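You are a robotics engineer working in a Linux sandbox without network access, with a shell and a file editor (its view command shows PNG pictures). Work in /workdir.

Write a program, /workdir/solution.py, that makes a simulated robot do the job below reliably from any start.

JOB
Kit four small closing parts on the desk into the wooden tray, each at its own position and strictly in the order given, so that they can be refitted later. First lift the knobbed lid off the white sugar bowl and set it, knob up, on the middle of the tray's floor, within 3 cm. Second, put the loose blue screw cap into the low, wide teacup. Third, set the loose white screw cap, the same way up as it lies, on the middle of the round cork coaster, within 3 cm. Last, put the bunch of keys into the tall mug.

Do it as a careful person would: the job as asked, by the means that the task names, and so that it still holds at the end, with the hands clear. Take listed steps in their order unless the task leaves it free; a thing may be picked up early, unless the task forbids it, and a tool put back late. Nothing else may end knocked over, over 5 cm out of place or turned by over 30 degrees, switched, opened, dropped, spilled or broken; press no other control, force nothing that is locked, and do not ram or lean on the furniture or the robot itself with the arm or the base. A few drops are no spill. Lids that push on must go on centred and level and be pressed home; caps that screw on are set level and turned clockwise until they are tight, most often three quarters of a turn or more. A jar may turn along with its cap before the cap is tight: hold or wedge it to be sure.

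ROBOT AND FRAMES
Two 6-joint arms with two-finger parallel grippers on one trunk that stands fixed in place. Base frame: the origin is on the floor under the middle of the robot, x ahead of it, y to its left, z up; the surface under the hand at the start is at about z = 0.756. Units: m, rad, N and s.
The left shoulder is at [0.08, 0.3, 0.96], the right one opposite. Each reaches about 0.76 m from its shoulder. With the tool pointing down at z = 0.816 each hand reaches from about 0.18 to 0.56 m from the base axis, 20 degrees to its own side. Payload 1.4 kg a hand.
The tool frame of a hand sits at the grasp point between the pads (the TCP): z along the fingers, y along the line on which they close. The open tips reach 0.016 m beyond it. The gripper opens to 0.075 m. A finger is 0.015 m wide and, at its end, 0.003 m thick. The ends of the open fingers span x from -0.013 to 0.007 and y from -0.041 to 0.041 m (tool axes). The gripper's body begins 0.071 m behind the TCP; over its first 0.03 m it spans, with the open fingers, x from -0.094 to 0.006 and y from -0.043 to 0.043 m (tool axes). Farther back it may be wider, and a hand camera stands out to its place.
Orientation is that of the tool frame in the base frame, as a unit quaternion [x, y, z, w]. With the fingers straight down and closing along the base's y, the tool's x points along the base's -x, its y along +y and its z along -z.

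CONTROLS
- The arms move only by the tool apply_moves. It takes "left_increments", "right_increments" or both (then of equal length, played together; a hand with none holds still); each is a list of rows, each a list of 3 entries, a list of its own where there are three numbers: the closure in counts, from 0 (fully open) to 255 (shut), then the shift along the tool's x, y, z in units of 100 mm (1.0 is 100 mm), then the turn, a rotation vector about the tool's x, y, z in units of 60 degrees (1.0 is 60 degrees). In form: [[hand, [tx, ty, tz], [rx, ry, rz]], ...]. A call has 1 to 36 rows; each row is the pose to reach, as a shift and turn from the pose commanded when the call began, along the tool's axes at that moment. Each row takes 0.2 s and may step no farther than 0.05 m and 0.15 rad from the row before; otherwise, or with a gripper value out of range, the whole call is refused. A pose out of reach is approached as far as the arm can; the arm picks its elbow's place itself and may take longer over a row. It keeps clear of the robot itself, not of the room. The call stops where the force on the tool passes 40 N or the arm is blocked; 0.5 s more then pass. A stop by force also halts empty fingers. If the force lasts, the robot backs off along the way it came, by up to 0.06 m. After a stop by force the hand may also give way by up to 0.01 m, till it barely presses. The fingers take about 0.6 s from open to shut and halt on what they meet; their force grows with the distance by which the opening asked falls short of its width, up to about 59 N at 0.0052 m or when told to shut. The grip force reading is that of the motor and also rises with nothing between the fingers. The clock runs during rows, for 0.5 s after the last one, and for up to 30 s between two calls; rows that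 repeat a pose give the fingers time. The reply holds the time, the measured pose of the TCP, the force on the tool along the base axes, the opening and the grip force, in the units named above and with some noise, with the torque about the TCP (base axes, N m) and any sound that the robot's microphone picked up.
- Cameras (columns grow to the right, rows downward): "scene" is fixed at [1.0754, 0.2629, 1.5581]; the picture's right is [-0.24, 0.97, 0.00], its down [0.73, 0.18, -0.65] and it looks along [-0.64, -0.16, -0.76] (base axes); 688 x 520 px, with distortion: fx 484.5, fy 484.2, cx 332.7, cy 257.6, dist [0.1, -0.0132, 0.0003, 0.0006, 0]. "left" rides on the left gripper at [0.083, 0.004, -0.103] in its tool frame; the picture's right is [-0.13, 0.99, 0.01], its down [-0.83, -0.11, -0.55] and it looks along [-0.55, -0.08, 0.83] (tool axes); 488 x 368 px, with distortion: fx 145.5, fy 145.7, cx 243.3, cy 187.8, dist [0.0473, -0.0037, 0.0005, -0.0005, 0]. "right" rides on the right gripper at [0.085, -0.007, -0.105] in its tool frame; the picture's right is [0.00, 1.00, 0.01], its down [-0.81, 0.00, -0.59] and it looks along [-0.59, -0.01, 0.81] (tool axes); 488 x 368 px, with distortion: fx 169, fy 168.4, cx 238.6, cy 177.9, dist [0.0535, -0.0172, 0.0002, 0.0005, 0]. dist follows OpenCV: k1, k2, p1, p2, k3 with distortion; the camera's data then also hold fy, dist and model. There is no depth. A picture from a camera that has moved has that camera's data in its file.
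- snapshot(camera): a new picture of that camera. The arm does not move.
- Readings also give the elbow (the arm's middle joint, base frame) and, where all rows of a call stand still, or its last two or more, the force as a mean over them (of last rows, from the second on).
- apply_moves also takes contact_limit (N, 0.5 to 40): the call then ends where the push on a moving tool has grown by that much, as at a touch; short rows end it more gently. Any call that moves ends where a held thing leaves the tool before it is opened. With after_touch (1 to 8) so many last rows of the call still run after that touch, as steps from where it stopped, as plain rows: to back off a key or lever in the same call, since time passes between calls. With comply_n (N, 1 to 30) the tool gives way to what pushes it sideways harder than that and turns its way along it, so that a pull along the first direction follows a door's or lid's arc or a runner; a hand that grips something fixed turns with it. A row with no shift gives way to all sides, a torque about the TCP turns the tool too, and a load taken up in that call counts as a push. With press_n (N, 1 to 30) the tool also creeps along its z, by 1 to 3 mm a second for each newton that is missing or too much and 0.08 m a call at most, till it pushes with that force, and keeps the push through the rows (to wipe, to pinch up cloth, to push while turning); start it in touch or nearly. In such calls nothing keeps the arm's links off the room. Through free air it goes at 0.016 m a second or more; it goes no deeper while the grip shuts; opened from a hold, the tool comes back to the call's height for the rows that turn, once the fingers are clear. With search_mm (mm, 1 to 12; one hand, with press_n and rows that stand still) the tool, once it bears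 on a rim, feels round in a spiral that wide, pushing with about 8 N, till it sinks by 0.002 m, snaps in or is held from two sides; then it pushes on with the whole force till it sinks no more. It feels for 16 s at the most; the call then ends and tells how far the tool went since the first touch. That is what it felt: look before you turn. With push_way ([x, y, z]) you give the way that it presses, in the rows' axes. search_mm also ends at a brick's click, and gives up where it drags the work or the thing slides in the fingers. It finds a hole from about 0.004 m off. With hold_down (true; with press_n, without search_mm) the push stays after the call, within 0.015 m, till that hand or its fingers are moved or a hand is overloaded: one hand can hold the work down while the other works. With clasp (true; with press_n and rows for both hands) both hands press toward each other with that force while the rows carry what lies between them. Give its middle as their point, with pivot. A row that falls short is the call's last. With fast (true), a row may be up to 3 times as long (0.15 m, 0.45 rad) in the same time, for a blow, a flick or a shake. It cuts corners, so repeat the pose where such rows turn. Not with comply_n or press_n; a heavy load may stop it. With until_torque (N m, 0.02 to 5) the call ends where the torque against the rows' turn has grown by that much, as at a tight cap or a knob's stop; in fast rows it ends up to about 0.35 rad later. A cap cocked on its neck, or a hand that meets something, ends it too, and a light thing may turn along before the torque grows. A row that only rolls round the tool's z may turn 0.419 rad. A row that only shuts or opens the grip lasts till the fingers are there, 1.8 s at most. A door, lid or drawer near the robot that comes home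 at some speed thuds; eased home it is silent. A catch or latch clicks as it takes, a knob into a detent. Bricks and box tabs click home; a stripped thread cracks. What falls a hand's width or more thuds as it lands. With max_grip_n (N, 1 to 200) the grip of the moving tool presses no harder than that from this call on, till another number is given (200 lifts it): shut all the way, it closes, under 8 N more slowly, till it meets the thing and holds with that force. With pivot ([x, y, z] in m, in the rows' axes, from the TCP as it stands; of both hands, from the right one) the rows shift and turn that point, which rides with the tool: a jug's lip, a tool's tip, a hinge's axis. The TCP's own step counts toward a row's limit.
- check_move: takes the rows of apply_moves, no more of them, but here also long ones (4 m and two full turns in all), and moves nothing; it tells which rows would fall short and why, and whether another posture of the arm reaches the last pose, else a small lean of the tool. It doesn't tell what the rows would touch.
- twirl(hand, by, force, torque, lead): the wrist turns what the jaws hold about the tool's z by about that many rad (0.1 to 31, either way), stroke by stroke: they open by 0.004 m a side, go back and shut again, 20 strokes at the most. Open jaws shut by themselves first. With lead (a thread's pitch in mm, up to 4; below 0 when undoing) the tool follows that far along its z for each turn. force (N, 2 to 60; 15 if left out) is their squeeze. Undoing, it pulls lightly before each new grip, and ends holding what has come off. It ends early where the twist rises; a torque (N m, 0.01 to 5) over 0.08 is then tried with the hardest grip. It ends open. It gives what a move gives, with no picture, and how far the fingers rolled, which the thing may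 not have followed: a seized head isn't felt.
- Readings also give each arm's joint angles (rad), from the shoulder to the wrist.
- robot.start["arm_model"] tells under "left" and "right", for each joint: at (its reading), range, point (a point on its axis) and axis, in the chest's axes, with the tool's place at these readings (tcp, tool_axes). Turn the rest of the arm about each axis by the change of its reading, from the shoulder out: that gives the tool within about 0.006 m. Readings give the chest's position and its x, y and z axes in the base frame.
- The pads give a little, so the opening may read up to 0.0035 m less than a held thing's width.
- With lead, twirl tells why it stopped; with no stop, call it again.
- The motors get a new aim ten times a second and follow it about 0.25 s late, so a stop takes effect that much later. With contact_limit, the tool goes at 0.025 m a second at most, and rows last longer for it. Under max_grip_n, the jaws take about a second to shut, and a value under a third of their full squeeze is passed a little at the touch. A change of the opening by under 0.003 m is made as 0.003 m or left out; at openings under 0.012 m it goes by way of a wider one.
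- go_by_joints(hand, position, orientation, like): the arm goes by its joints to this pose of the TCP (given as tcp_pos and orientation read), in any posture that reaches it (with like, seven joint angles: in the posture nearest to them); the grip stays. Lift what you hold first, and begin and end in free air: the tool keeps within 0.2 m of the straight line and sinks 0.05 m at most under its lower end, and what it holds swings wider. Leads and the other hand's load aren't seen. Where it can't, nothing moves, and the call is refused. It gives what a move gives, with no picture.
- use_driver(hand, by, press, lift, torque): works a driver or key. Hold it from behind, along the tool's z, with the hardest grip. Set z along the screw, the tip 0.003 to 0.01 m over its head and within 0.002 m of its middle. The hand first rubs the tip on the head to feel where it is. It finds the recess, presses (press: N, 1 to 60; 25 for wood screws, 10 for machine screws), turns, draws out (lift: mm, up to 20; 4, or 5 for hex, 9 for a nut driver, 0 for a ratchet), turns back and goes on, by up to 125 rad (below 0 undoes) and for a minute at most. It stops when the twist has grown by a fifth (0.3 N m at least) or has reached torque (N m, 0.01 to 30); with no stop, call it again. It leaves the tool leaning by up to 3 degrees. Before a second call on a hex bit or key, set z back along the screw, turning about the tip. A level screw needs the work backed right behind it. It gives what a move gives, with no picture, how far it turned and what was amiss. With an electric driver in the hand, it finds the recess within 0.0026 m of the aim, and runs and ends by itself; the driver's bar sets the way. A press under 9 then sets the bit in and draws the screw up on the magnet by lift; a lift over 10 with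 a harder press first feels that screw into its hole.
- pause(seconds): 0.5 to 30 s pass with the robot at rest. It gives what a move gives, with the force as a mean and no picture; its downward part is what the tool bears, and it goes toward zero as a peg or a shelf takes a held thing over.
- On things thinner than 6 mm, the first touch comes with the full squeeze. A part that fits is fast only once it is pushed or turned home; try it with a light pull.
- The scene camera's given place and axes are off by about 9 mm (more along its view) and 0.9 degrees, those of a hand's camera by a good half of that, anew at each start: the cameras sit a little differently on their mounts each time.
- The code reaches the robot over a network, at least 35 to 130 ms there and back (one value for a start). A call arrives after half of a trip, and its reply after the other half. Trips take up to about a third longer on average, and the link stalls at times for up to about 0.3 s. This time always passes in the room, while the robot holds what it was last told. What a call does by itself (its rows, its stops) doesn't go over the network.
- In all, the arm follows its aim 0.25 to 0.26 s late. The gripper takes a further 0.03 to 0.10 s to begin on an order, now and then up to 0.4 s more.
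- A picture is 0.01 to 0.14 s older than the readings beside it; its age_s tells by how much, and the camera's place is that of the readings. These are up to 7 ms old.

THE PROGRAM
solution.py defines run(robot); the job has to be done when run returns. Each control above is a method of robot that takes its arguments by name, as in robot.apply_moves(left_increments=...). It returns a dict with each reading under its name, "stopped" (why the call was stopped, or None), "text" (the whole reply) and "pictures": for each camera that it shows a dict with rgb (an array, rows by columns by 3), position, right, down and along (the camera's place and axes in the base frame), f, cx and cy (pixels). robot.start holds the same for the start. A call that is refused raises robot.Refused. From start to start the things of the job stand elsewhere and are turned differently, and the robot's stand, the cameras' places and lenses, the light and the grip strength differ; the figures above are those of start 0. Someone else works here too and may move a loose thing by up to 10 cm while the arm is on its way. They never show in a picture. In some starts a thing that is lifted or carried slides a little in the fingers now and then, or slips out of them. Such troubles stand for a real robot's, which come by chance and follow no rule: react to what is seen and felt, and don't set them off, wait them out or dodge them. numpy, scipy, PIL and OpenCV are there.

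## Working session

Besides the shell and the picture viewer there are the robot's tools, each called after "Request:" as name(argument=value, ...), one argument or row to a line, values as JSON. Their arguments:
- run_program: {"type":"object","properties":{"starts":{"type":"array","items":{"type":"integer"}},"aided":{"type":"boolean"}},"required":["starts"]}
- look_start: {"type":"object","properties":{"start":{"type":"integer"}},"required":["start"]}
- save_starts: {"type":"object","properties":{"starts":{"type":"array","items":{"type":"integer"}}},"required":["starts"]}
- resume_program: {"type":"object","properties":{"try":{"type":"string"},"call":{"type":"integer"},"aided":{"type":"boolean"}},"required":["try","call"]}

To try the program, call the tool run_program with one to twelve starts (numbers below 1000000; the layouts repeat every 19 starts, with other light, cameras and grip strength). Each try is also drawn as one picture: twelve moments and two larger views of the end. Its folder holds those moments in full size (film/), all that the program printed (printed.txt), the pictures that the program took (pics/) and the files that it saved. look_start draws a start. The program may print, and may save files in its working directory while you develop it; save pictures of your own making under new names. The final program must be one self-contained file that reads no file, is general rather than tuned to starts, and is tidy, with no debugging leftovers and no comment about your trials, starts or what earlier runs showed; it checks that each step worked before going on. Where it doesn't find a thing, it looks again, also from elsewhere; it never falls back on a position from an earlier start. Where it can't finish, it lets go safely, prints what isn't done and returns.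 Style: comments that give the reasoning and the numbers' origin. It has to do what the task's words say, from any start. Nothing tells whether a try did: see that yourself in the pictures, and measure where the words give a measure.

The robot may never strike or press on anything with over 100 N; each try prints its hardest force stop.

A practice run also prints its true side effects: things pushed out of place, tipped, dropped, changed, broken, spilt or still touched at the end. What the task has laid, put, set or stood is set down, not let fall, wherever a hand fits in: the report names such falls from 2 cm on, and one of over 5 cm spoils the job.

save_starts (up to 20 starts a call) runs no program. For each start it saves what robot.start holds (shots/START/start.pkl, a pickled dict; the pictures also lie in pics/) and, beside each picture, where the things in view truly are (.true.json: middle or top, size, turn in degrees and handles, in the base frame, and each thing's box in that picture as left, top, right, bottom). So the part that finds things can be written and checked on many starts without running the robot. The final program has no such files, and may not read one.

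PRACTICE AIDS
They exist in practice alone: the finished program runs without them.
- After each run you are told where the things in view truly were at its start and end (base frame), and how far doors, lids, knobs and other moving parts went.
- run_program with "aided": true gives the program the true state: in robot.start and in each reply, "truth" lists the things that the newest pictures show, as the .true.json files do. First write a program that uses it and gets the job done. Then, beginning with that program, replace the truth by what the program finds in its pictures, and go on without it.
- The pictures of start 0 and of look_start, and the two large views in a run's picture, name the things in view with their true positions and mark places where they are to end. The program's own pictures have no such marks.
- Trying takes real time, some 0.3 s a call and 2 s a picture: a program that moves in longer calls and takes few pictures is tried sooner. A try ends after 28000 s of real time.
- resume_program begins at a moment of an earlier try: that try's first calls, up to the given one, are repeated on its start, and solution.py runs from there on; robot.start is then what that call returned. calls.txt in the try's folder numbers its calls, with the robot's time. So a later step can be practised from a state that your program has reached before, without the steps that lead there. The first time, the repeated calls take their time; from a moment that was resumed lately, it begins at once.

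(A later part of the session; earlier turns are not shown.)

View /workdir/v/a.png

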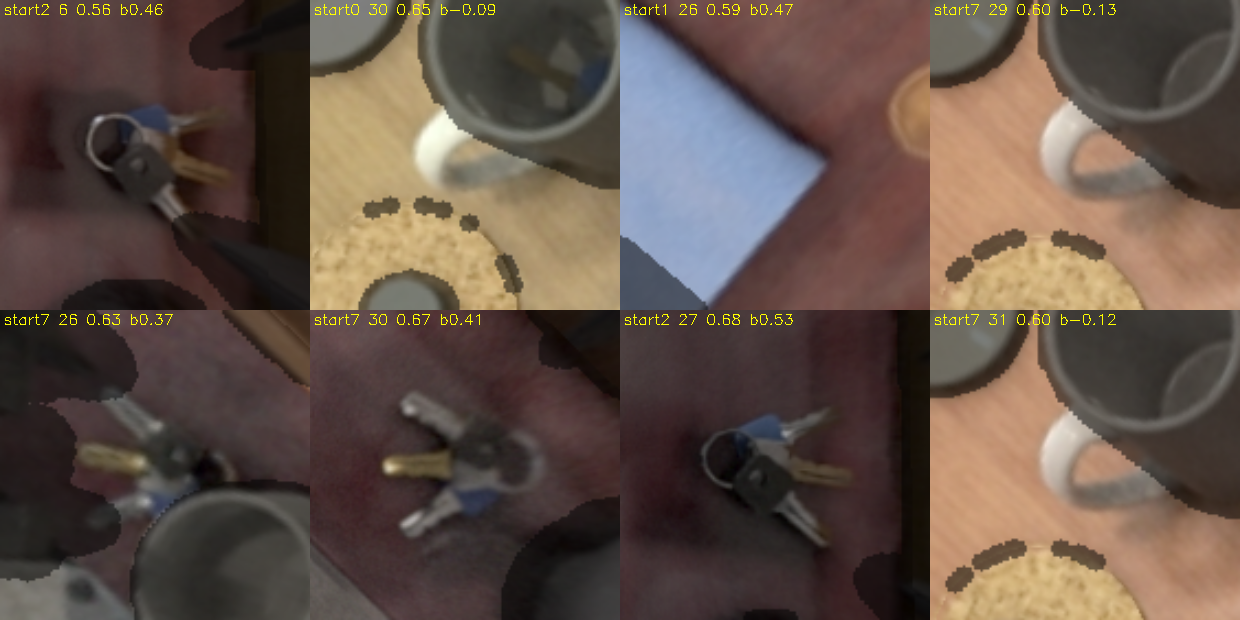

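```bash
cd /workdir; cat build.sh; wc -l src/*.py; cat src/p1_geometry.py src/p2_shapes.py
```

```text
#!/bin/bash
# dev build: dev/sol.py keeps the note() hooks; final.py has them stripped
cd /workdir; cat src/p?_*.py > dev/sol.py; printf '\ndef note(*a): pass\n' >> dev/sol.py
cat src/p?_*.py | grep -v '^ *note(' > final.py
  216 src/p1_geometry.py
  239 src/p2_shapes.py
  314 src/p3_seeing.py
  271 src/p4_finding.py
  185 src/p5_planning.py
  125 src/p6_moving.py
  278 src/p7_job.py
 1628 total
"""Kit the sugar bowl's lid, two screw caps and a bunch of keys into the wooden tray.

Seeing:   outlines of the tray and the crockery are fitted to the edges in every picture. One
          Kalman filter holds the things' places together with the errors of the scene camera
          and of the arms' readings, so each picture also tells where the hand truly is.
Planning: the goals lie near the end of the arms' reach, so the tool has to lean. Grips and
          releases are chosen from many leans against a height map of all that was seen.
Doing:    look, grip, check the grip, look again, set down, and check by sight; a part that was
          moved, missed or lost is searched for and taken again.

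Units are m, rad and N unless a name says otherwise. Poses are 4 x 4 matrices in the base frame.
"""
import copy
import itertools
from collections import namedtuple

import cv2
import numpy as np
from numpy.linalg import inv, norm
from scipy.spatial.transform import Rotation

# ------------------------------------------------------------------------------------ geometry

X, Y, Z = np.eye(3)


def unit(v):
    return v / np.maximum(norm(v, axis=-1, keepdims=True), 1e-12)


def rotation(vector):
    return Rotation.from_rotvec(vector).as_matrix()


def rotation_vector(matrix):
    return Rotation.from_matrix(matrix).as_rotvec()


def about(axis, angle):
    return rotation(np.multiply.outer(angle, axis))


def pose(axes, place):
    result = np.zeros(np.broadcast_shapes(np.shape(axes)[:-2], np.shape(place)[:-1]) + (4, 4))
    result[..., :3, :3], result[..., :3, 3], result[..., 3, 3] = axes, place, 1
    return result


def shifted(frame, shift):
    return pose(frame[..., :3, :3], frame[..., :3, 3] + shift)


def nudged(frame, change):
    """The pose turned about its own origin by change[:3] and shifted by change[3:]."""
    return pose(rotation(change[..., :3]) @ frame[..., :3, :3], frame[..., :3, 3] + change[..., 3:])


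def difference(a, b):
    """The change that nudges pose b onto pose a."""
    turn = rotation_vector(a[..., :3, :3] @ np.swapaxes(b[..., :3, :3], -1, -2))
    return np.concatenate([turn, a[..., :3, 3] - b[..., :3, 3]], -1)


def apply(frame, points):
    """Points taken from a frame (or from each of a stack of frames) into its parent."""
    place = frame[:3, 3] if frame.ndim == 2 else frame[:, None, :3, 3]
    return np.asarray(points) @ np.swapaxes(frame[..., :3, :3], -1, -2) + place


def combinations(*values):
    return [v.ravel() for v in np.meshgrid(*values, indexing="ij")]


def circle(radius, height, count):
    angle = np.arange(count) * 2 * np.pi / count
    return np.c_[radius * np.cos(angle), radius * np.sin(angle), np.full(count, height)]


def disc(radius_cells):
    return cv2.getStructuringElement(cv2.MORPH_ELLIPSE, (2 * radius_cells + 1,) * 2)


def sample(image, where, how=cv2.INTER_LINEAR):
    """The image's values at a two-dimensional array of (column, row) places."""
    return cv2.remap(image, where.astype(np.float32), None, how, borderMode=cv2.BORDER_REPLICATE)


# ------------------------------------------------------------------------------------ the arms

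# Link sizes as robot.start["arm_model"] gives them. Angles here have the right arm's signs for
# both arms, and the fifth is counted from the straight wrist.
SIDES = ("left", "right")
ARM_AXIS = {"left": np.array([0.06, 0.3, 0.96]), "right": np.array([0.06, -0.3, 0.96])}
SHOULDER, UPPER_ARM, FOREARM, WRIST_LINK = 0.02, 0.264, 0.2523, 0.074
STRAIGHT_ELBOW = 0.2402
WRIST_TO_TCP = np.array([0.0442, 0, 0.166])
LEAST_BEND = 0.15   # the elbow is kept this far from straight
LONGEST = np.sqrt(UPPER_ARM ** 2 + FOREARM ** 2 + 2 * UPPER_ARM * FOREARM * np.cos(LEAST_BEND))
JOINT_LOW = np.array([-1.6, -0.9, 0.0, -1.5, -1.4, -2.03])   # a little inside the given ranges
JOINT_HIGH = np.array([1.6, 2.0, 2.9, 1.5, 1.4, 2.03])


def arm_points(side, joints):
    """Shoulder, elbow, fourth joint and wrist centre."""
    q1, q2, q3, q4 = np.moveaxis(joints, -1, 0)[:4]
    outward = np.stack([np.cos(q1), np.sin(q1), np.zeros_like(q1)], -1)
    points = [ARM_AXIS[side] + SHOULDER * outward]
    for length, slope in ((UPPER_ARM, q2), (FOREARM, q2 + q3 - STRAIGHT_ELBOW),
                          (WRIST_LINK, q2 + q3 + q4)):
        slope = np.asarray(slope)[..., None]
        points.append(points[-1] + length * (np.sin(slope) * outward + np.cos(slope) * Z))
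    return points


def tool_pose(side, joints):
    q1, q2, q3, q4, q5, q6 = np.moveaxis(joints, -1, 0)
    axes = about(Z, q1) @ about(Y, q2 + q3 + q4) @ about(X, q5) @ about(Z, q6)
    return pose(axes, arm_points(side, joints)[-1] + axes @ WRIST_TO_TCP)


def solve_arm(side, tool):
    """Joint angles for tool poses, and the room (m) left to the nearest limit; below 0 if none."""
    axes = tool[..., :3, :3]
    wrist = tool[..., :3, 3] - axes @ WRIST_TO_TCP - ARM_AXIS[side]
    q1 = np.arctan2(wrist[..., 1], wrist[..., 0])
    local = about(Z, -q1) @ axes
    slope = np.arctan2(local[..., 0, 2], local[..., 2, 2]) % (2 * np.pi)
    q5 = -np.arcsin(np.clip(local[..., 1, 2], -1, 1))
    q6 = np.arctan2(local[..., 1, 0], local[..., 1, 1])
    out = norm(wrist[..., :2], axis=-1) - SHOULDER - WRIST_LINK * np.sin(slope)
    up = wrist[..., 2] - WRIST_LINK * np.cos(slope)
    span = np.hypot(out, up)
    bend = np.arccos(np.clip((np.minimum(span, LONGEST) ** 2 - UPPER_ARM ** 2 - FOREARM ** 2)
                             / (2 * UPPER_ARM * FOREARM), -1, 1))
    q2 = np.arctan2(out, up) - np.arctan2(FOREARM * np.sin(bend),
                                          UPPER_ARM + FOREARM * np.cos(bend))
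    q3 = bend + STRAIGHT_ELBOW
    joints = np.stack([q1, q2, q3, slope - q2 - q3, q5, q6], -1)
    turn_left = np.minimum(joints - JOINT_LOW, JOINT_HIGH - joints).min(-1)
    room = np.minimum(LONGEST - span, 0.15 * turn_left)   # a radian counts as a hand's length
    return np.clip(joints, JOINT_LOW, JOINT_HIGH), room


def sag(joints):
    """How far each joint gives under the arm's weight, unseen by its motor.

    The lever arms follow from the posture; the factors are measured with the hand cameras.
    """
    _, q2, q3, q4, q5, _ = np.moveaxis(joints, -1, 0)
    give = np.zeros_like(joints)
    give[..., 1] = 0.0059 * np.sin(q2) + 0.0035 * np.sin(q2 + q3 - STRAIGHT_ELBOW)
    give[..., 3] = 0.009 * np.sin(q2 + q3 + q4) - 0.003
    give[..., 4] = 0.011 * np.sin(q5) * np.cos(q2 + q3 + q4)
    return give


def heading_to(side, place):
    offset = np.asarray(place)[..., :2] - ARM_AXIS[side][:2]
    return np.arctan2(offset[..., 1], offset[..., 0])


def leaning(heading, lean, roll=0.0):
    """Tool axes that lean from straight down toward a heading; unrolled, the jaws close level."""
    return about(Z, heading) @ about(Y, np.pi - lean) @ about(Z, roll)


# The hand in tool axes: the given figures, filled in from pictures of the gripper. Of a finger,
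# y counts outward from its pad.
FULL_GAP = 0.075
FINGER = np.array([[-0.072, 0.003, -0.058], [-0.011, 0.000, 0.016],
                   [-0.072, 0.020, -0.058], [-0.011, 0.003, 0.016],
                   [0.008, 0.003, -0.058], [0.0075, 0.000, 0.016],
                   [0.008, 0.023, -0.058], [0.0075, 0.003, 0.016]])
FINGER_OUTER_EDGE = np.array([[7.9, 1.9, 11.0], [8.1, 6.2, -14.4], [8.4, 7.1, -17.9],
                              [8.4, 21.4, -52.1]]) / 1000
FINGER_INNER_EDGE = np.array([[-6.9, -0.1, 11.2], [-17.0, -0.2, -0.2],
                              [-34.8, 0.9, -20.5], [-45.9, 1.7, -32.4]]) / 1000


def block(low, high):
    return np.array(list(itertools.product(*zip(low, high))), float)


def gripper_blocks(gap):
    """Corners of the two fingers, their two slides, the body's plate and its motor."""
    half = [FINGER, block([-0.095, -0.02, -0.071], [0.008, 0.024, -0.058])]
    moving = [(part + gap / 2 * Y) * [1, sign, 1] for part in half for sign in (-1, 1)]
    return moving + [block([-0.09, -0.048, -0.092], [0.002, 0.048, -0.071]),
                     block([-0.075, -0.031, -0.16], [-0.013, 0.031, -0.092])]


def rear_blocks(mount):
    """Corners of the wrist, the camera's bracket and its housing, which lies behind the lens."""
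    return [block([-0.089, -0.045, -0.24], [0.001, 0.045, -0.15]),
            block([-0.013, -0.006, -0.126], [0.085, 0.006, -0.114]),
            apply(mount, block([-0.018, -0.012, -0.032], [0.018, 0.012, -0.002]))]


def fill(corners, spacing):
    """A lattice of points through a block, about that far apart."""
    points = corners.reshape(2, 2, 2, 3)
    for axis in range(3):
        low, high = np.take(points, 0, axis), np.take(points, 1, axis)
        count = int(norm(high - low, axis=-1).mean() / spacing) + 2
        points = np.linspace(low, high, count, axis=axis)
    return points.reshape(-1, 3)


def hand_points(gap, mount):
    """Points of the fingers and of the rest of the hand."""
    blocks = gripper_blocks(gap) + rear_blocks(mount)
    spacings = (0.009, 0.009, 0.02, 0.02, 0.025, 0.04, 0.05, 0.015, 0.015)
    parts = [fill(corners, spacing) for corners, spacing in zip(blocks, spacings)]
    return np.vstack(parts[:2]), np.vstack(parts[2:])


# ---------------------------------------------------------------------------------- the things
#
# Sizes are measured on the things; the filter scales each thing by the few percent that it
# differs. A thing's frame lies in the middle of its foot. An outline is a list of point sets on
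# the edges that show from a given eye, each with the directions to its darker side: faces that
# look up are brighter than upright ones, and china is brighter than wood.

TRAY_HALF = np.array([0.23, 0.155])
TRAY_WALL, TRAY_FLOOR, TRAY_SIDE, TRAY_END = 0.0104, 0.0088, 0.0445, 0.062
TRAY_END_SLOPE = (0.0786, 0.1444)   # between these offsets an end wall drops to the sides' height
LID_SEAT, KNOB_WIDTH = 0.058, 0.019
CAP_RADIUS, CAP_HEIGHT = 0.016, 0.014
COASTER_RADIUS, COASTER_HEIGHT = 0.05, 0.006
CUPS, CUP_FLOOR = ("teacup", "mug"), 0.007


def edge(points, tangent, dark, eye, rounding=0.0):
    across = unit(np.cross(tangent, points - eye))
    across *= np.sign((across * dark).sum(-1, keepdims=True))
    return points + rounding * across, across


def straight_edge(a, b, dark, eye, count):
    a, b = np.asarray(a, float), np.asarray(b, float)
    return edge(a + np.outer((np.arange(count) + 0.5) / count, b - a), b - a, dark, eye)


def round_edge(radius, height, eye, count, rounding=0.0, dark_outside=True):
    outward = circle(1, 0, count)
    return edge(circle(radius, height, count), np.cross(Z, outward),
                outward if dark_outside else -outward, eye, rounding)


def flanks(radius, height, flare, eye):
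    """Where the eye's rays graze a turned surface; flare is its radius' growth with height."""
    cosine = (radius + flare * (eye[2] - height)) / max(norm(eye[:2]), 1e-6)
    grazed = abs(cosine) < 1
    angle = np.arctan2(eye[1], eye[0]) + np.outer([1, -1], np.arccos(cosine[grazed])).ravel()
    radius, height, flare = (np.tile(v[grazed], 2) for v in (radius, height, flare))
    outward = np.c_[np.cos(angle), np.sin(angle)]
    return np.c_[outward * radius[:, None], height], unit(np.c_[outward, -flare])


def belly(radius, height, half_axes, angles, eye):
    """Flanks of a profile that is an arc of an ellipse, widest at that radius and height."""
    a, b = half_axes
    return flanks(radius - a + a * np.cos(angles), height + b * np.sin(angles),
                  -a / b * np.tan(angles), eye)


def tray_outline(eye):
    (length, width), (inner_length, inner_width) = TRAY_HALF, TRAY_HALF - TRAY_WALL
    near, far = TRAY_END_SLOPE
    crest = [(-far, TRAY_SIDE), (-near, TRAY_END), (near, TRAY_END), (far, TRAY_SIDE)]

    def side(y, z, reach, dark):
        return [straight_edge([-reach, y, z], [reach, y, z], dark * Y, eye, 36)]

    def end(x, dark):
        return [straight_edge([x, *a], [x, *b], dark * X, eye, count)
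                for a, b, count in zip(crest, crest[1:], (6, 14, 6))]

    edges = []
    for s in (-1, 1):
        edges += side(s * width, TRAY_SIDE, length, s) + end(s * length, s)
        if s * eye[1] < inner_width - 0.03:   # this wall's inner face shows
            edges += side(s * inner_width, TRAY_SIDE, inner_length, -s)
            edges += side(s * inner_width, TRAY_FLOOR, inner_length, s)
        if s * eye[0] < inner_length - 0.03:
            edges += end(s * inner_length, -s)
            edges.append(straight_edge([s * inner_length, -inner_width, TRAY_FLOOR],
                                       [s * inner_length, inner_width, TRAY_FLOOR], s * X, eye, 20))
    return edges


def cup_rim(name, eye):
    return [round_edge(*SHAPES[name].rim, eye, 36, 0.0019),
            round_edge(*SHAPES[name].rim, eye, 24, 0.0019, dark_outside=False)]


def teacup_outline(eye):
    return cup_rim("teacup", eye) + [
        belly(0.0429, 0.0533, (0.0342, 0.051), np.linspace(-0.8, 0, 8), eye)]


def mug_outline(eye):
    return cup_rim("mug", eye) + [
        flanks(np.linspace(0.0383, 0.0396, 12), np.linspace(0.015, 0.088, 12), np.zeros(12), eye)]


def bowl_outline(eye):
    return [belly(0.0442, 0.0356, (0.0264, 0.0314), np.linspace(-0.7, 0.6, 12), eye)]


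def lid_outline(eye):
    return [round_edge(*SHAPES["lid"].rim, eye, 40, 0.0005)]


def cap_outline(eye):
    return [round_edge(CAP_RADIUS, CAP_HEIGHT, eye, 28)]


def finger_outline(gap, eye):
    edges = []
    for sign in (-1, 1):
        outer, inner = ((line + gap / 2 * Y) * [1, sign, 1]
                        for line in (FINGER_OUTER_EDGE, FINGER_INNER_EDGE))
        edges += [straight_edge(a, b, -sign * Y, eye, count)
                  for a, b, count in zip(outer, outer[1:], (9, 2, 9))]
        edges += [straight_edge(a, b, sign * Y, eye, 6) for a, b in zip(inner, inner[1:])]
        edges.append(straight_edge(outer[0] - sign * 0.0012 * Y, outer[0] - sign * 0.0003 * Y,
                                   -Z, eye, 4))
    return edges


# rim: radius and height of the circle by which the thing is searched for.
# top: its height (second list) over the distance from its middle (first list), seen from above.
Shape = namedtuple("Shape", "outline rim top")
CAP = Shape(cap_outline, (CAP_RADIUS, CAP_HEIGHT), ([0, 0.0165], [CAP_HEIGHT] * 2))
SHAPES = {
    "tray": Shape(tray_outline, None, None),
    "mug": Shape(mug_outline, (0.0379, 0.0952),
                 ([0.030, 0.034, 0.035, 0.040], [CUP_FLOOR, 0.015, 0.096, 0.096])),
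    "teacup": Shape(teacup_outline, (0.042, 0.0622),
                    ([0.019, 0.029, 0.036, 0.0385, 0.039, 0.044],
                     [CUP_FLOOR, 0.018, 0.034, 0.053, 0.063, 0.063])),
    "bowl": Shape(bowl_outline, None, ([0.039, 0.045], [0.065, 0.045])),
    "lid": Shape(lid_outline, (0.0383, 0.010),
                 ([0.008, 0.009, 0.02, 0.039], [0.037, 0.021, 0.018, 0.010])),
    "blue cap": CAP,
    "white cap": CAP,
    "coaster": Shape(None, None, ([0, COASTER_RADIUS], [COASTER_HEIGHT] * 2)),
    "keys": Shape(None, None, ([0, 0.034], [0.007] * 2)),
}

# The keys lie fanned on their ring: x runs from the ring to the brass blade's tip (mm).
KEY_BLADES = {"steel": [[(5, 15.5), (24, 28)], [(5, -16.5), (24, -27)]],
              "brass": [[(10, 0.3), (31.5, 0.5)]]}
KEY_HEADS = {"blue": [(-19, -13), (-4, -24), (3, -12), (-13, -12), (-16, -5)],
             "steel": [(-12, -11), (7, -11), (7, 4), (-9, -5)],
             "dark": [(-19, 11), (-3, 21), (7, 6), (-9, -5)]}
KEY_RING = ((-21, -1.5), 12.5)
KEY_HULL = np.array([(-34, -1.5), (-30, 8), (-4, 21), (23, 32), (29, 27), (36, 0.5), (29, -27),
                     (23, -31.5), (-4, -24), (-30, -11)]) / 1000
# How each material differs from wood: in blue over red, in green over red, and in brightness.
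KEY_LOOKS = {"steel": (0.4, 0.8, 1.0), "brass": (-0.1, 0.5, 1.0),
             "blue": (1.2, 1.3, 0.5), "dark": (0.35, 0.8, 0.1)}


def thing_pose(belief, name):
    """A thing's frame, scaled to its size, from its x, y, height over the desk, yaw and size."""
    x, y, rise, yaw, size = belief[name]
    return pose(size * about(Z, yaw), [x, y, belief["desk"][0] + rise])


def tray_coordinates(belief, places):
    """Places (x, y) along and across the tray, from its middle."""
    x, y, _, yaw, size = belief["tray"]
    return (np.asarray(places)[..., :2] - [x, y]) @ about(Z, yaw)[:2, :2] / size


def beyond_tray(belief, places):
    """How far places lie outside the tray's outline; below 0 inside it."""
    return (abs(tray_coordinates(belief, places)) - TRAY_HALF).max(-1)


def floor_rise(belief, places):
    """The height over the desk of the surface at these places: desk, tray floor or coaster."""
    rise = TRAY_FLOOR * (beyond_tray(belief, places) < 0)
    if "coaster" in belief.found:
        on_cork = norm(np.asarray(places)[..., :2] - belief["coaster"][:2], axis=-1) < COASTER_RADIUS
        rise = rise + COASTER_HEIGHT * on_cork
    return rise


class Grid:
    """A square of cells on the desk; columns run along x and rows along y."""

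    def __init__(self, middle, half_width, cell):
        count = round(half_width / cell)
        steps = np.arange(-count, count + 1) * cell
        self.cell = cell
        self.places = np.dstack(np.meshgrid(middle[0] + steps, middle[1] + steps))

    def cells(self, places):
        return (places[..., :2] - self.places[0, 0]) / self.cell

    def around(self, middle, radius):
        low, high = (np.maximum(self.cells(middle[:2] + r), 0).astype(int) for r in (-radius, radius))
        return np.s_[low[1]:high[1] + 2, low[0]:high[0] + 2]

    def at_height(self, height):
        return np.dstack([self.places, np.broadcast_to(height, self.places.shape[:2])])


class Relief:
    """A height map of the desk and the things found on it, for sight lines and clearance."""

    def __init__(self, belief, without=(), cell=0.002):
        self.desk = belief["desk"][0]
        self.grid = Grid((0.5, 0), 0.62, cell)   # all that the hands can reach
        self.height = np.full(self.grid.places.shape[:2], self.desk, np.float32)
        self.owner = np.full(self.height.shape, -1, np.float32)
        for number, name in enumerate(SHAPES):
            if name in belief.found and name not in without:
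                patch, top = self._top(belief, name)
                top = np.where(top > 0, self.desk + belief[name][2] + belief[name][4] * top, 0)
                self.owner[patch][top > self.height[patch]] = number
                self.height[patch] = np.maximum(self.height[patch], top)

    def _top(self, belief, name):
        if name == "tray":
            patch = self.grid.around(belief[name], 0.3)
            along, across = np.moveaxis(abs(tray_coordinates(belief, self.grid.places[patch])), -1, 0)
            top = np.where(across > TRAY_HALF[1] - TRAY_WALL, TRAY_SIDE, TRAY_FLOOR)
            top = np.where(along > TRAY_HALF[0] - TRAY_WALL,
                           np.interp(across, TRAY_END_SLOPE, [TRAY_END, TRAY_SIDE]), top)
            return patch, top * (along < TRAY_HALF[0]) * (across < TRAY_HALF[1])
        patch = self.grid.around(belief[name], 0.06)
        radius = norm(self.grid.places[patch] - belief[name][:2], axis=-1) / belief[name][4]
        return patch, np.interp(radius, *SHAPES[name].top, right=0)

    def hides(self, points, eye, name=None):
        """Which points (a 2-D array of them) the eye can't see.

        The map knows no overhangs, so a round thing isn't counted as hiding its own outline.
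        """
        height = self.height
        if name not in (None, "tray"):
            height = np.where(self.owner == list(SHAPES).index(name), np.float32(0), height)
        rays = unit(eye - points).astype(np.float32)
        cells, level = self.grid.cells(points).astype(np.float32), points[..., 2] + 0.001
        hidden = np.zeros(points.shape[:2], bool)
        for step in np.arange(0.005, 0.25, 0.005, dtype=np.float32):
            under = sample(height, cells + rays[..., :2] * (step / self.grid.cell), cv2.INTER_NEAREST)
            hidden |= under > level + step * rays[..., 2]
        return hidden
```

```bash
cd /workdir; cat src/p3_seeing.py
```

```text
# -------------------------------------------------------------------------------------- seeing

EDGE_BIAS_PX = 0.2   # blur makes the bright side of an edge look this much wider
HAND_PLAY = [0.003] * 3 + [0.001] * 3   # what the arm's error model leaves, anew at each pose


class Belief:
    """Named blocks of numbers with one joint Gaussian uncertainty."""

    def __init__(self):
        self.mean, self.cov, self.slots = np.zeros(0), np.zeros((0, 0)), {}
        self.found = set()
        self.reset("desk", [0.758], [0.012])   # given: about 0.756, and 1 cm more or less
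        self.reset("scene", np.zeros(6), [0.012] * 3 + [0.009] * 3)
        for side in SIDES:
            # The readings' few degrees of error sit mostly in the three wrist joints. Then come a
            # turn and a shift of the whole arm, and what is left of the camera's seat.
            self.reset(side + " joints", np.zeros(6), np.radians([0.5, 0.5, 0.5, 2.2, 2.2, 2.2]))
            self.reset(side + " arm", np.zeros(6), [0.006] * 3 + [0.006] * 3)
            self.reset(side + " seat", np.zeros(6), [0.005] * 3 + [0.0004] * 3)
            self.reset(side + " play", np.zeros(6), HAND_PLAY)

    def __getitem__(self, name):
        return self.mean[self.slots[name]]

    def reset(self, name, value, spread):
        if name not in self.slots:
            self.slots[name] = len(self.mean) + np.arange(len(value))
            self.mean, self.cov = np.pad(self.mean, (0, len(value))), np.pad(self.cov, (0, len(value)))
        slots = self.slots[name]
        self.mean[slots] = value
        self.cov[slots, :] = self.cov[:, slots] = 0
        self.loosen(name, spread)

    def loosen(self, name, spread):
        self.cov[self.slots[name], self.slots[name]] += np.square(spread)

    def place(self, name, place, rise, yaw=0.0, size=1.0):
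        """Start a thing afresh; its place is loose enough for the next fit to settle it."""
        self.reset(name, [*place[:2], rise, yaw, size], [0.03, 0.03, 0.0002 + 0.02 * rise, 0.03, 0.025])
        self.found.add(name)

    def with_mean(self, mean):
        other = copy.copy(self)
        other.mean = mean
        return other

    def true_tool(self, side, read):
        """Where the tool truly is when it reads as that pose."""
        joints = solve_arm(side, read)[0]
        bent = tool_pose(side, joints + sag(joints) + self[side + " joints"])
        error = difference(bent, tool_pose(side, joints))
        return nudged(read, error + self[side + " arm"] + self[side + " play"])

    def read_tool(self, side, true):
        """What the tool has to read in order to be truly at that pose."""
        read = true
        for _ in range(2):
            read = nudged(read, difference(true, self.true_tool(side, read)))
        return read


def gradient(image, blur=0.7):
    image = cv2.GaussianBlur(image.astype(np.float32), (0, 0), blur)
    return np.dstack([cv2.Sobel(image, -1, 1, 0), cv2.Sobel(image, -1, 0, 1)]) / 8


class View:
    """One picture with its lens. A hand's picture also has its side, read tool pose and mount."""

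    def __init__(self, picture):
        self.rgb = np.ascontiguousarray(picture["rgb"], np.uint8)
        axes = np.array([picture["right"], picture["down"], picture["along"]], float).T
        self.given = pose(rotation(rotation_vector(axes)), picture["position"])
        self.focal = np.array([picture["f"], picture.get("fy", picture["f"])])
        self.centre = np.array([picture["cx"], picture["cy"]])
        self.distortion = picture.get("dist", np.zeros(5))
        self.side = self.tool = self.mount = None
        self.covered = np.zeros(self.rgb.shape[:2], np.uint8)   # by the robot itself
        # Wood stands out from the desk in green; china and both caps from either in blue.
        self.gradients = [gradient(self.rgb[..., 1]), gradient(self.rgb[..., 2])]

    def blocks(self):
        """The blocks of the belief on which this camera's pose depends."""
        if self.side is None:
            return ["scene"]
        return [f"{self.side} {part}" for part in ("joints", "arm", "seat", "play")]

    def camera(self, belief):
        if self.side is None:
            return nudged(self.given, belief["scene"])
        seat = nudged(np.eye(4), belief[self.side + " seat"])
        return belief.true_tool(self.side, self.tool) @ seat @ self.mount

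    def project(self, camera, points):
        local = (points - camera[:3, 3]) @ camera[:3, :3]
        x, y = np.moveaxis(local[..., :2] / np.maximum(local[..., 2:], 0.002), -1, 0)
        k1, k2, p1, p2, k3 = self.distortion
        r2 = np.minimum(x * x + y * y, 4)   # the lens model holds only as far as the picture goes
        radial = 1 + r2 * (k1 + r2 * (k2 + r2 * k3))
        skew = np.clip(2 * (p1 * y + p2 * x), -0.01, 0.01)
        return np.stack([x * (radial + skew) + p2 * r2,
                         y * (radial + skew) + p1 * r2], -1) * self.focal + self.centre

    def shows(self, pixels):
        """Which pixels (a 2-D array of them) lie in the picture and not behind the robot."""
        inside = ((pixels > 2) & (pixels < np.array(self.rgb.shape[1::-1]) - 3)).all(-1)
        return inside & (sample(self.covered, pixels, cv2.INTER_NEAREST) == 0)

    def cover(self, camera, corners):
        points = fill(corners, 0.05)
        points = points[unit(points - camera[:3, 3]) @ camera[:3, 2] > 0.15]
        if len(points) > 2:
            hull = cv2.convexHull(self.project(camera, points).astype(np.int32))
            cv2.fillConvexPoly(self.covered, hull, 1)
            cv2.polylines(self.covered, [hull], True, 1, 7)

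    def edge_normals(self, camera, points, dark):
        """Pixels of outline points, and the picture's directions across to their darker sides."""
        pixels = self.project(camera, points)
        along = np.cross(dark, unit(points - camera[:3, 3]))
        along = unit(self.project(camera, points + 1e-4 * along) - pixels)
        return pixels, np.c_[-along[:, 1], along[:, 0]]

    def from_above(self, belief, points, relief=None):
        """The picture's colours at a grid of points, and which of them it really shows."""
        camera = self.camera(belief)
        pixels = self.project(camera, points)
        shown = self.shows(pixels)
        if relief is not None:
            shown &= ~relief.hides(points, camera[:3, 3])
        return sample(self.rgb, pixels), shown


def nearest_edges(slopes, pixels, normals, reach):
    """Along each normal: the offset (px) of the likeliest fall in brightness, and its weight."""
    steps = np.arange(-int(5 * reach + 2), int(5 * reach + 2) + 1) * 0.5
    fall = -(sample(slopes, pixels[:, None] + normals[:, None] * steps[:, None])
             * normals[:, None]).sum(-1)
    fall = cv2.GaussianBlur(fall, (5, 1), 1.0)
    before, here, after = fall[:, :-2], fall[:, 1:-1], fall[:, 2:]
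    peaks = here * ((here > before) & (here >= after) & (here > 2))   # grain stays under 2 a pixel
    best = np.arange(len(pixels)), (peaks * np.exp(-0.5 * (steps[1:-1] / reach) ** 2)).argmax(1)
    between = 0.25 * (before - after)[best] / np.minimum((before - 2 * here + after)[best], -1e-6)
    return steps[1:-1][best[1]] + np.clip(between, -0.5, 0.5), np.clip(peaks[best] / 10, 0, 1)


def robust_step(jacobian, offsets, weights, reach, information, strayed):
    """A Gauss-Newton step with Cauchy weights, under a prior from which the fit has strayed."""
    step = np.zeros(len(strayed))
    for _ in range(4):
        weight = weights / (1 + ((offsets - jacobian @ step) / (0.4 * reach)) ** 2)
        total = information + jacobian.T @ (jacobian * weight[:, None])
        step = np.linalg.solve(total, jacobian.T @ (weight * offsets) - information @ strayed)
    return step, total


class Outlines:
    """The outline points of some things that a view should show, and their fit to its edges."""

    def __init__(self, belief, view, names, relief):
        self.view, self.names = view, list(names)
        eye = view.camera(belief)[:3, 3]
        points, dark, self.totals = [], [], []
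        for name in self.names:
            frame = thing_pose(belief, name)
            edges = SHAPES[name].outline(apply(inv(frame), eye))
            own, across = (np.vstack(part) for part in zip(*edges))
            free = ~relief.hides(apply(frame, own)[None], eye, name)[0] if len(own) else []
            points.append(own[free])
            dark.append(across[free])
            self.totals.append(len(own))
        self.owner = np.repeat(np.arange(len(points)), [len(p) for p in points])
        self.channel = np.array([name != "tray" for name in self.names], int)[self.owner]
        self.points, self.dark = points, dark

    def _placed(self, belief):
        frames = [thing_pose(belief, name) for name in self.names]
        return (np.vstack([apply(f, p) for f, p in zip(frames, self.points)]),
                np.vstack([d @ f[:3, :3].T for f, d in zip(frames, self.dark)]))

    def match(self, belief, reach):
        """Normals, offsets to the edges found and their weights, and which points are in view."""
        pixels, normals = self.view.edge_normals(self.view.camera(belief), *self._placed(belief))
        offsets, weights, shown = np.zeros((3, len(pixels)))
        for channel in np.unique(self.channel):
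            use = self.channel == channel
            shown[use] = self.view.shows(pixels[None, use])[0]
            offsets[use], weights[use] = nearest_edges(self.view.gradients[channel], pixels[use],
                                                       normals[use], reach)
        return normals, offsets - EDGE_BIAS_PX, weights * shown, shown > 0

    def support(self, belief):
        """For each thing: points on an edge, points in view, and points in all."""
        _, offsets, weights, shown = self.match(belief, 1.5)
        hits = np.minimum(2 * weights, 1) * np.exp(-(offsets / 1.2) ** 2)
        return {name: (hits[self.owner == k].sum(), shown[self.owner == k].sum(), self.totals[k])
                for k, name in enumerate(self.names)}

    def jacobian(self, belief, blocks):
        """How the points' pixels move with each number in these blocks of the belief."""
        camera, points = self.view.camera(belief), self._placed(belief)[0]
        pixels = self.view.project(camera, points)
        result = np.zeros(pixels.shape + belief.mean.shape)
        for name in blocks:
            for slot in belief.slots[name]:
                other = belief.with_mean(belief.mean + 1e-6 * (np.arange(len(belief.mean)) == slot))
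                moved = (self.view.project(camera, self._placed(other)[0]) if name in (*SHAPES, "desk")
                         else self.view.project(self.view.camera(other), points))
                result[..., slot] = (moved - pixels) / 1e-6
        return result

    def fit(self, prior, mean, reaches, blocks=None):
        """The prior belief updated by the edges near the outlines, starting the search at mean.

        With blocks, only those are fitted and all else is taken as it stands.
        """
        free = np.concatenate([prior.slots[name] for name in blocks or prior.slots])
        information = inv(prior.cov[np.ix_(free, free)])
        belief = copy.deepcopy(prior.with_mean(mean))
        moves = self.jacobian(belief, blocks or self.names + self.view.blocks() + ["desk"])[..., free]
        for reach in reaches:
            normals, offsets, weights, _ = self.match(belief, reach)
            step, total = robust_step(np.einsum("na,nad->nd", normals, moves), offsets, weights,
                                      reach, information, (belief.mean - prior.mean)[free])
            belief.mean[free] += step
        if blocks is None:
            belief.cov = inv(total)
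            belief.cov = (belief.cov + belief.cov.T) / 2
        return belief

    def guesses(self, belief):
        """Means from which to start a fit: the belief's own and, if that may be many pixels off,
        the best of a random search along the six ways in which the picture is least certain."""
        pixels, normals = self.view.edge_normals(self.view.camera(belief), *self._placed(belief))
        use = self.view.shows(pixels[None])[0]
        root = np.linalg.cholesky(belief.cov)
        moves = self.jacobian(belief, self.names + self.view.blocks() + ["desk"])[use] @ root
        if use.sum() < 20 or np.sqrt((moves ** 2).sum((1, 2)).mean()) < 3:
            return [belief.mean]
        ways = np.linalg.svd(moves.reshape(-1, len(root)), full_matrices=False)[2][:6]
        moves = (moves @ ways.T).reshape(-1, 6).astype(np.float32)
        sector = np.round(np.arctan2(normals[use, 1], normals[use, 0]) * 6 / np.pi) % 12
        group = (12 * self.channel[use] + sector).astype(int)
        random = np.random.default_rng(0)
        best = np.zeros((1, 6))
        for spread, slack, keep in ((1.2, 6, 60), (0.4, 3, 30), (0.15, 2, 10), (0.06, 1, 2)):
            draws = best[random.integers(len(best), size=4000)]
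            draws = draws + spread * random.standard_normal(draws.shape)
            tried = pixels[use] + (draws @ moves.T).reshape(len(draws), -1, 2)
            score = -0.5 * (draws ** 2).sum(1)
            for g in np.unique(group):
                nearness = self._edge_map(g // 12, g % 12 * np.pi / 6, slack)
                score += sample(nearness, tried[:, group == g], cv2.INTER_NEAREST).sum(1)
            best = draws[np.argsort(-score)[:keep]]
        return [belief.mean] + list(belief.mean + best @ ways @ root.T)

    def _edge_map(self, channel, angle, slack):
        """Near 1 within slack pixels of an edge that gets darker in that direction."""
        slopes = self.view.gradients[channel]
        fall = -(slopes @ np.array([np.cos(angle), np.sin(angle)], np.float32))
        aside = abs(slopes @ np.array([-np.sin(angle), np.cos(angle)], np.float32))
        strength = np.clip((fall - 1.5 * aside - 1.5) / 6, 0, 1) * (self.view.covered == 0)
        return cv2.GaussianBlur(cv2.dilate(strength, disc(slack)), (0, 0), 0.7 * slack)


def is_confirmed(hits, shown, total):
    return shown >= 0.4 * total and hits >= max(0.5 * shown, 5)


def register(belief, view):
    """The belief updated by a view and the things that it confirms; None if nothing fits."""
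    names = [name for name in SHAPES if name in belief.found and SHAPES[name].outline]
    outlines = Outlines(belief, view, names, Relief(belief))
    if len(outlines.owner) < 20:
        return None
    fits = [outlines.fit(belief, mean, (4, 3, 2, 1.5)) for mean in outlines.guesses(belief)]
    rough = max(fits, key=lambda fit: sum(hits for hits, _, _ in outlines.support(fit).values()))
    # A thing that is no longer where it was must not pull the fit toward stray edges.
    support = {name: count for name, count in outlines.support(rough).items()
               if count[0] > 0.35 * count[1]}
    if sum(hits for hits, _, _ in support.values()) < 20:
        return None
    outlines = Outlines(rough, view, support, Relief(rough))
    result = outlines.fit(belief, rough.mean, (1.5, 1.2))
    support = outlines.support(result)
    return result, {name for name, count in support.items() if name == "tray" or is_confirmed(*count)}


def fit_mount(views, mount):
    """A hand camera's true pose in tool axes, from the open fingers' outline; None if unclear.

    In the mean of several views the fingers stay sharp while the room behind them blurs.
    """
    view = views[0]
    grey = np.mean([v.rgb.mean(2) for v in views], 0)
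    points, dark = (np.vstack(part) for part in zip(*finger_outline(FULL_GAP, mount[:3, 3])))
    spread = np.array([0.006] * 3 + [0.006] * 3)   # given: a good half of 0.9 degrees and 9 mm
    shifts = np.column_stack(combinations(*[np.arange(-14, 15) * 0.0015] * 3))
    normals = view.edge_normals(mount, points, dark)[1]
    fall = -(sample(gradient(grey, 1.5), view.project(mount, points - shifts[:, None])) * normals).sum(-1)
    change = np.r_[0, 0, 0, shifts[np.clip(fall, -2, 5).sum(1).argmax()]]
    slopes = 2 * gradient(grey)   # the fingers are dim, and the mean has little grain
    for reach in (3, 2, 1.5, 1, 1):
        pixels, normals = view.edge_normals(nudged(mount, change), points, dark)
        offsets, weights = nearest_edges(slopes, pixels, normals, reach)
        moves = [(view.project(nudged(mount, change + 1e-6 * way), points) - pixels) / 1e-6
                 for way in np.eye(6)]
        change += robust_step((np.array(moves) * normals).sum(-1).T, offsets - EDGE_BIAS_PX,
                              4 * weights, reach, np.diag(spread ** -2.0), change)[0]
    on_edge = (weights > 0) & (abs(offsets - EDGE_BIAS_PX) < 0.8)
    return nudged(mount, change) if on_edge.mean() > 0.7 else None
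```

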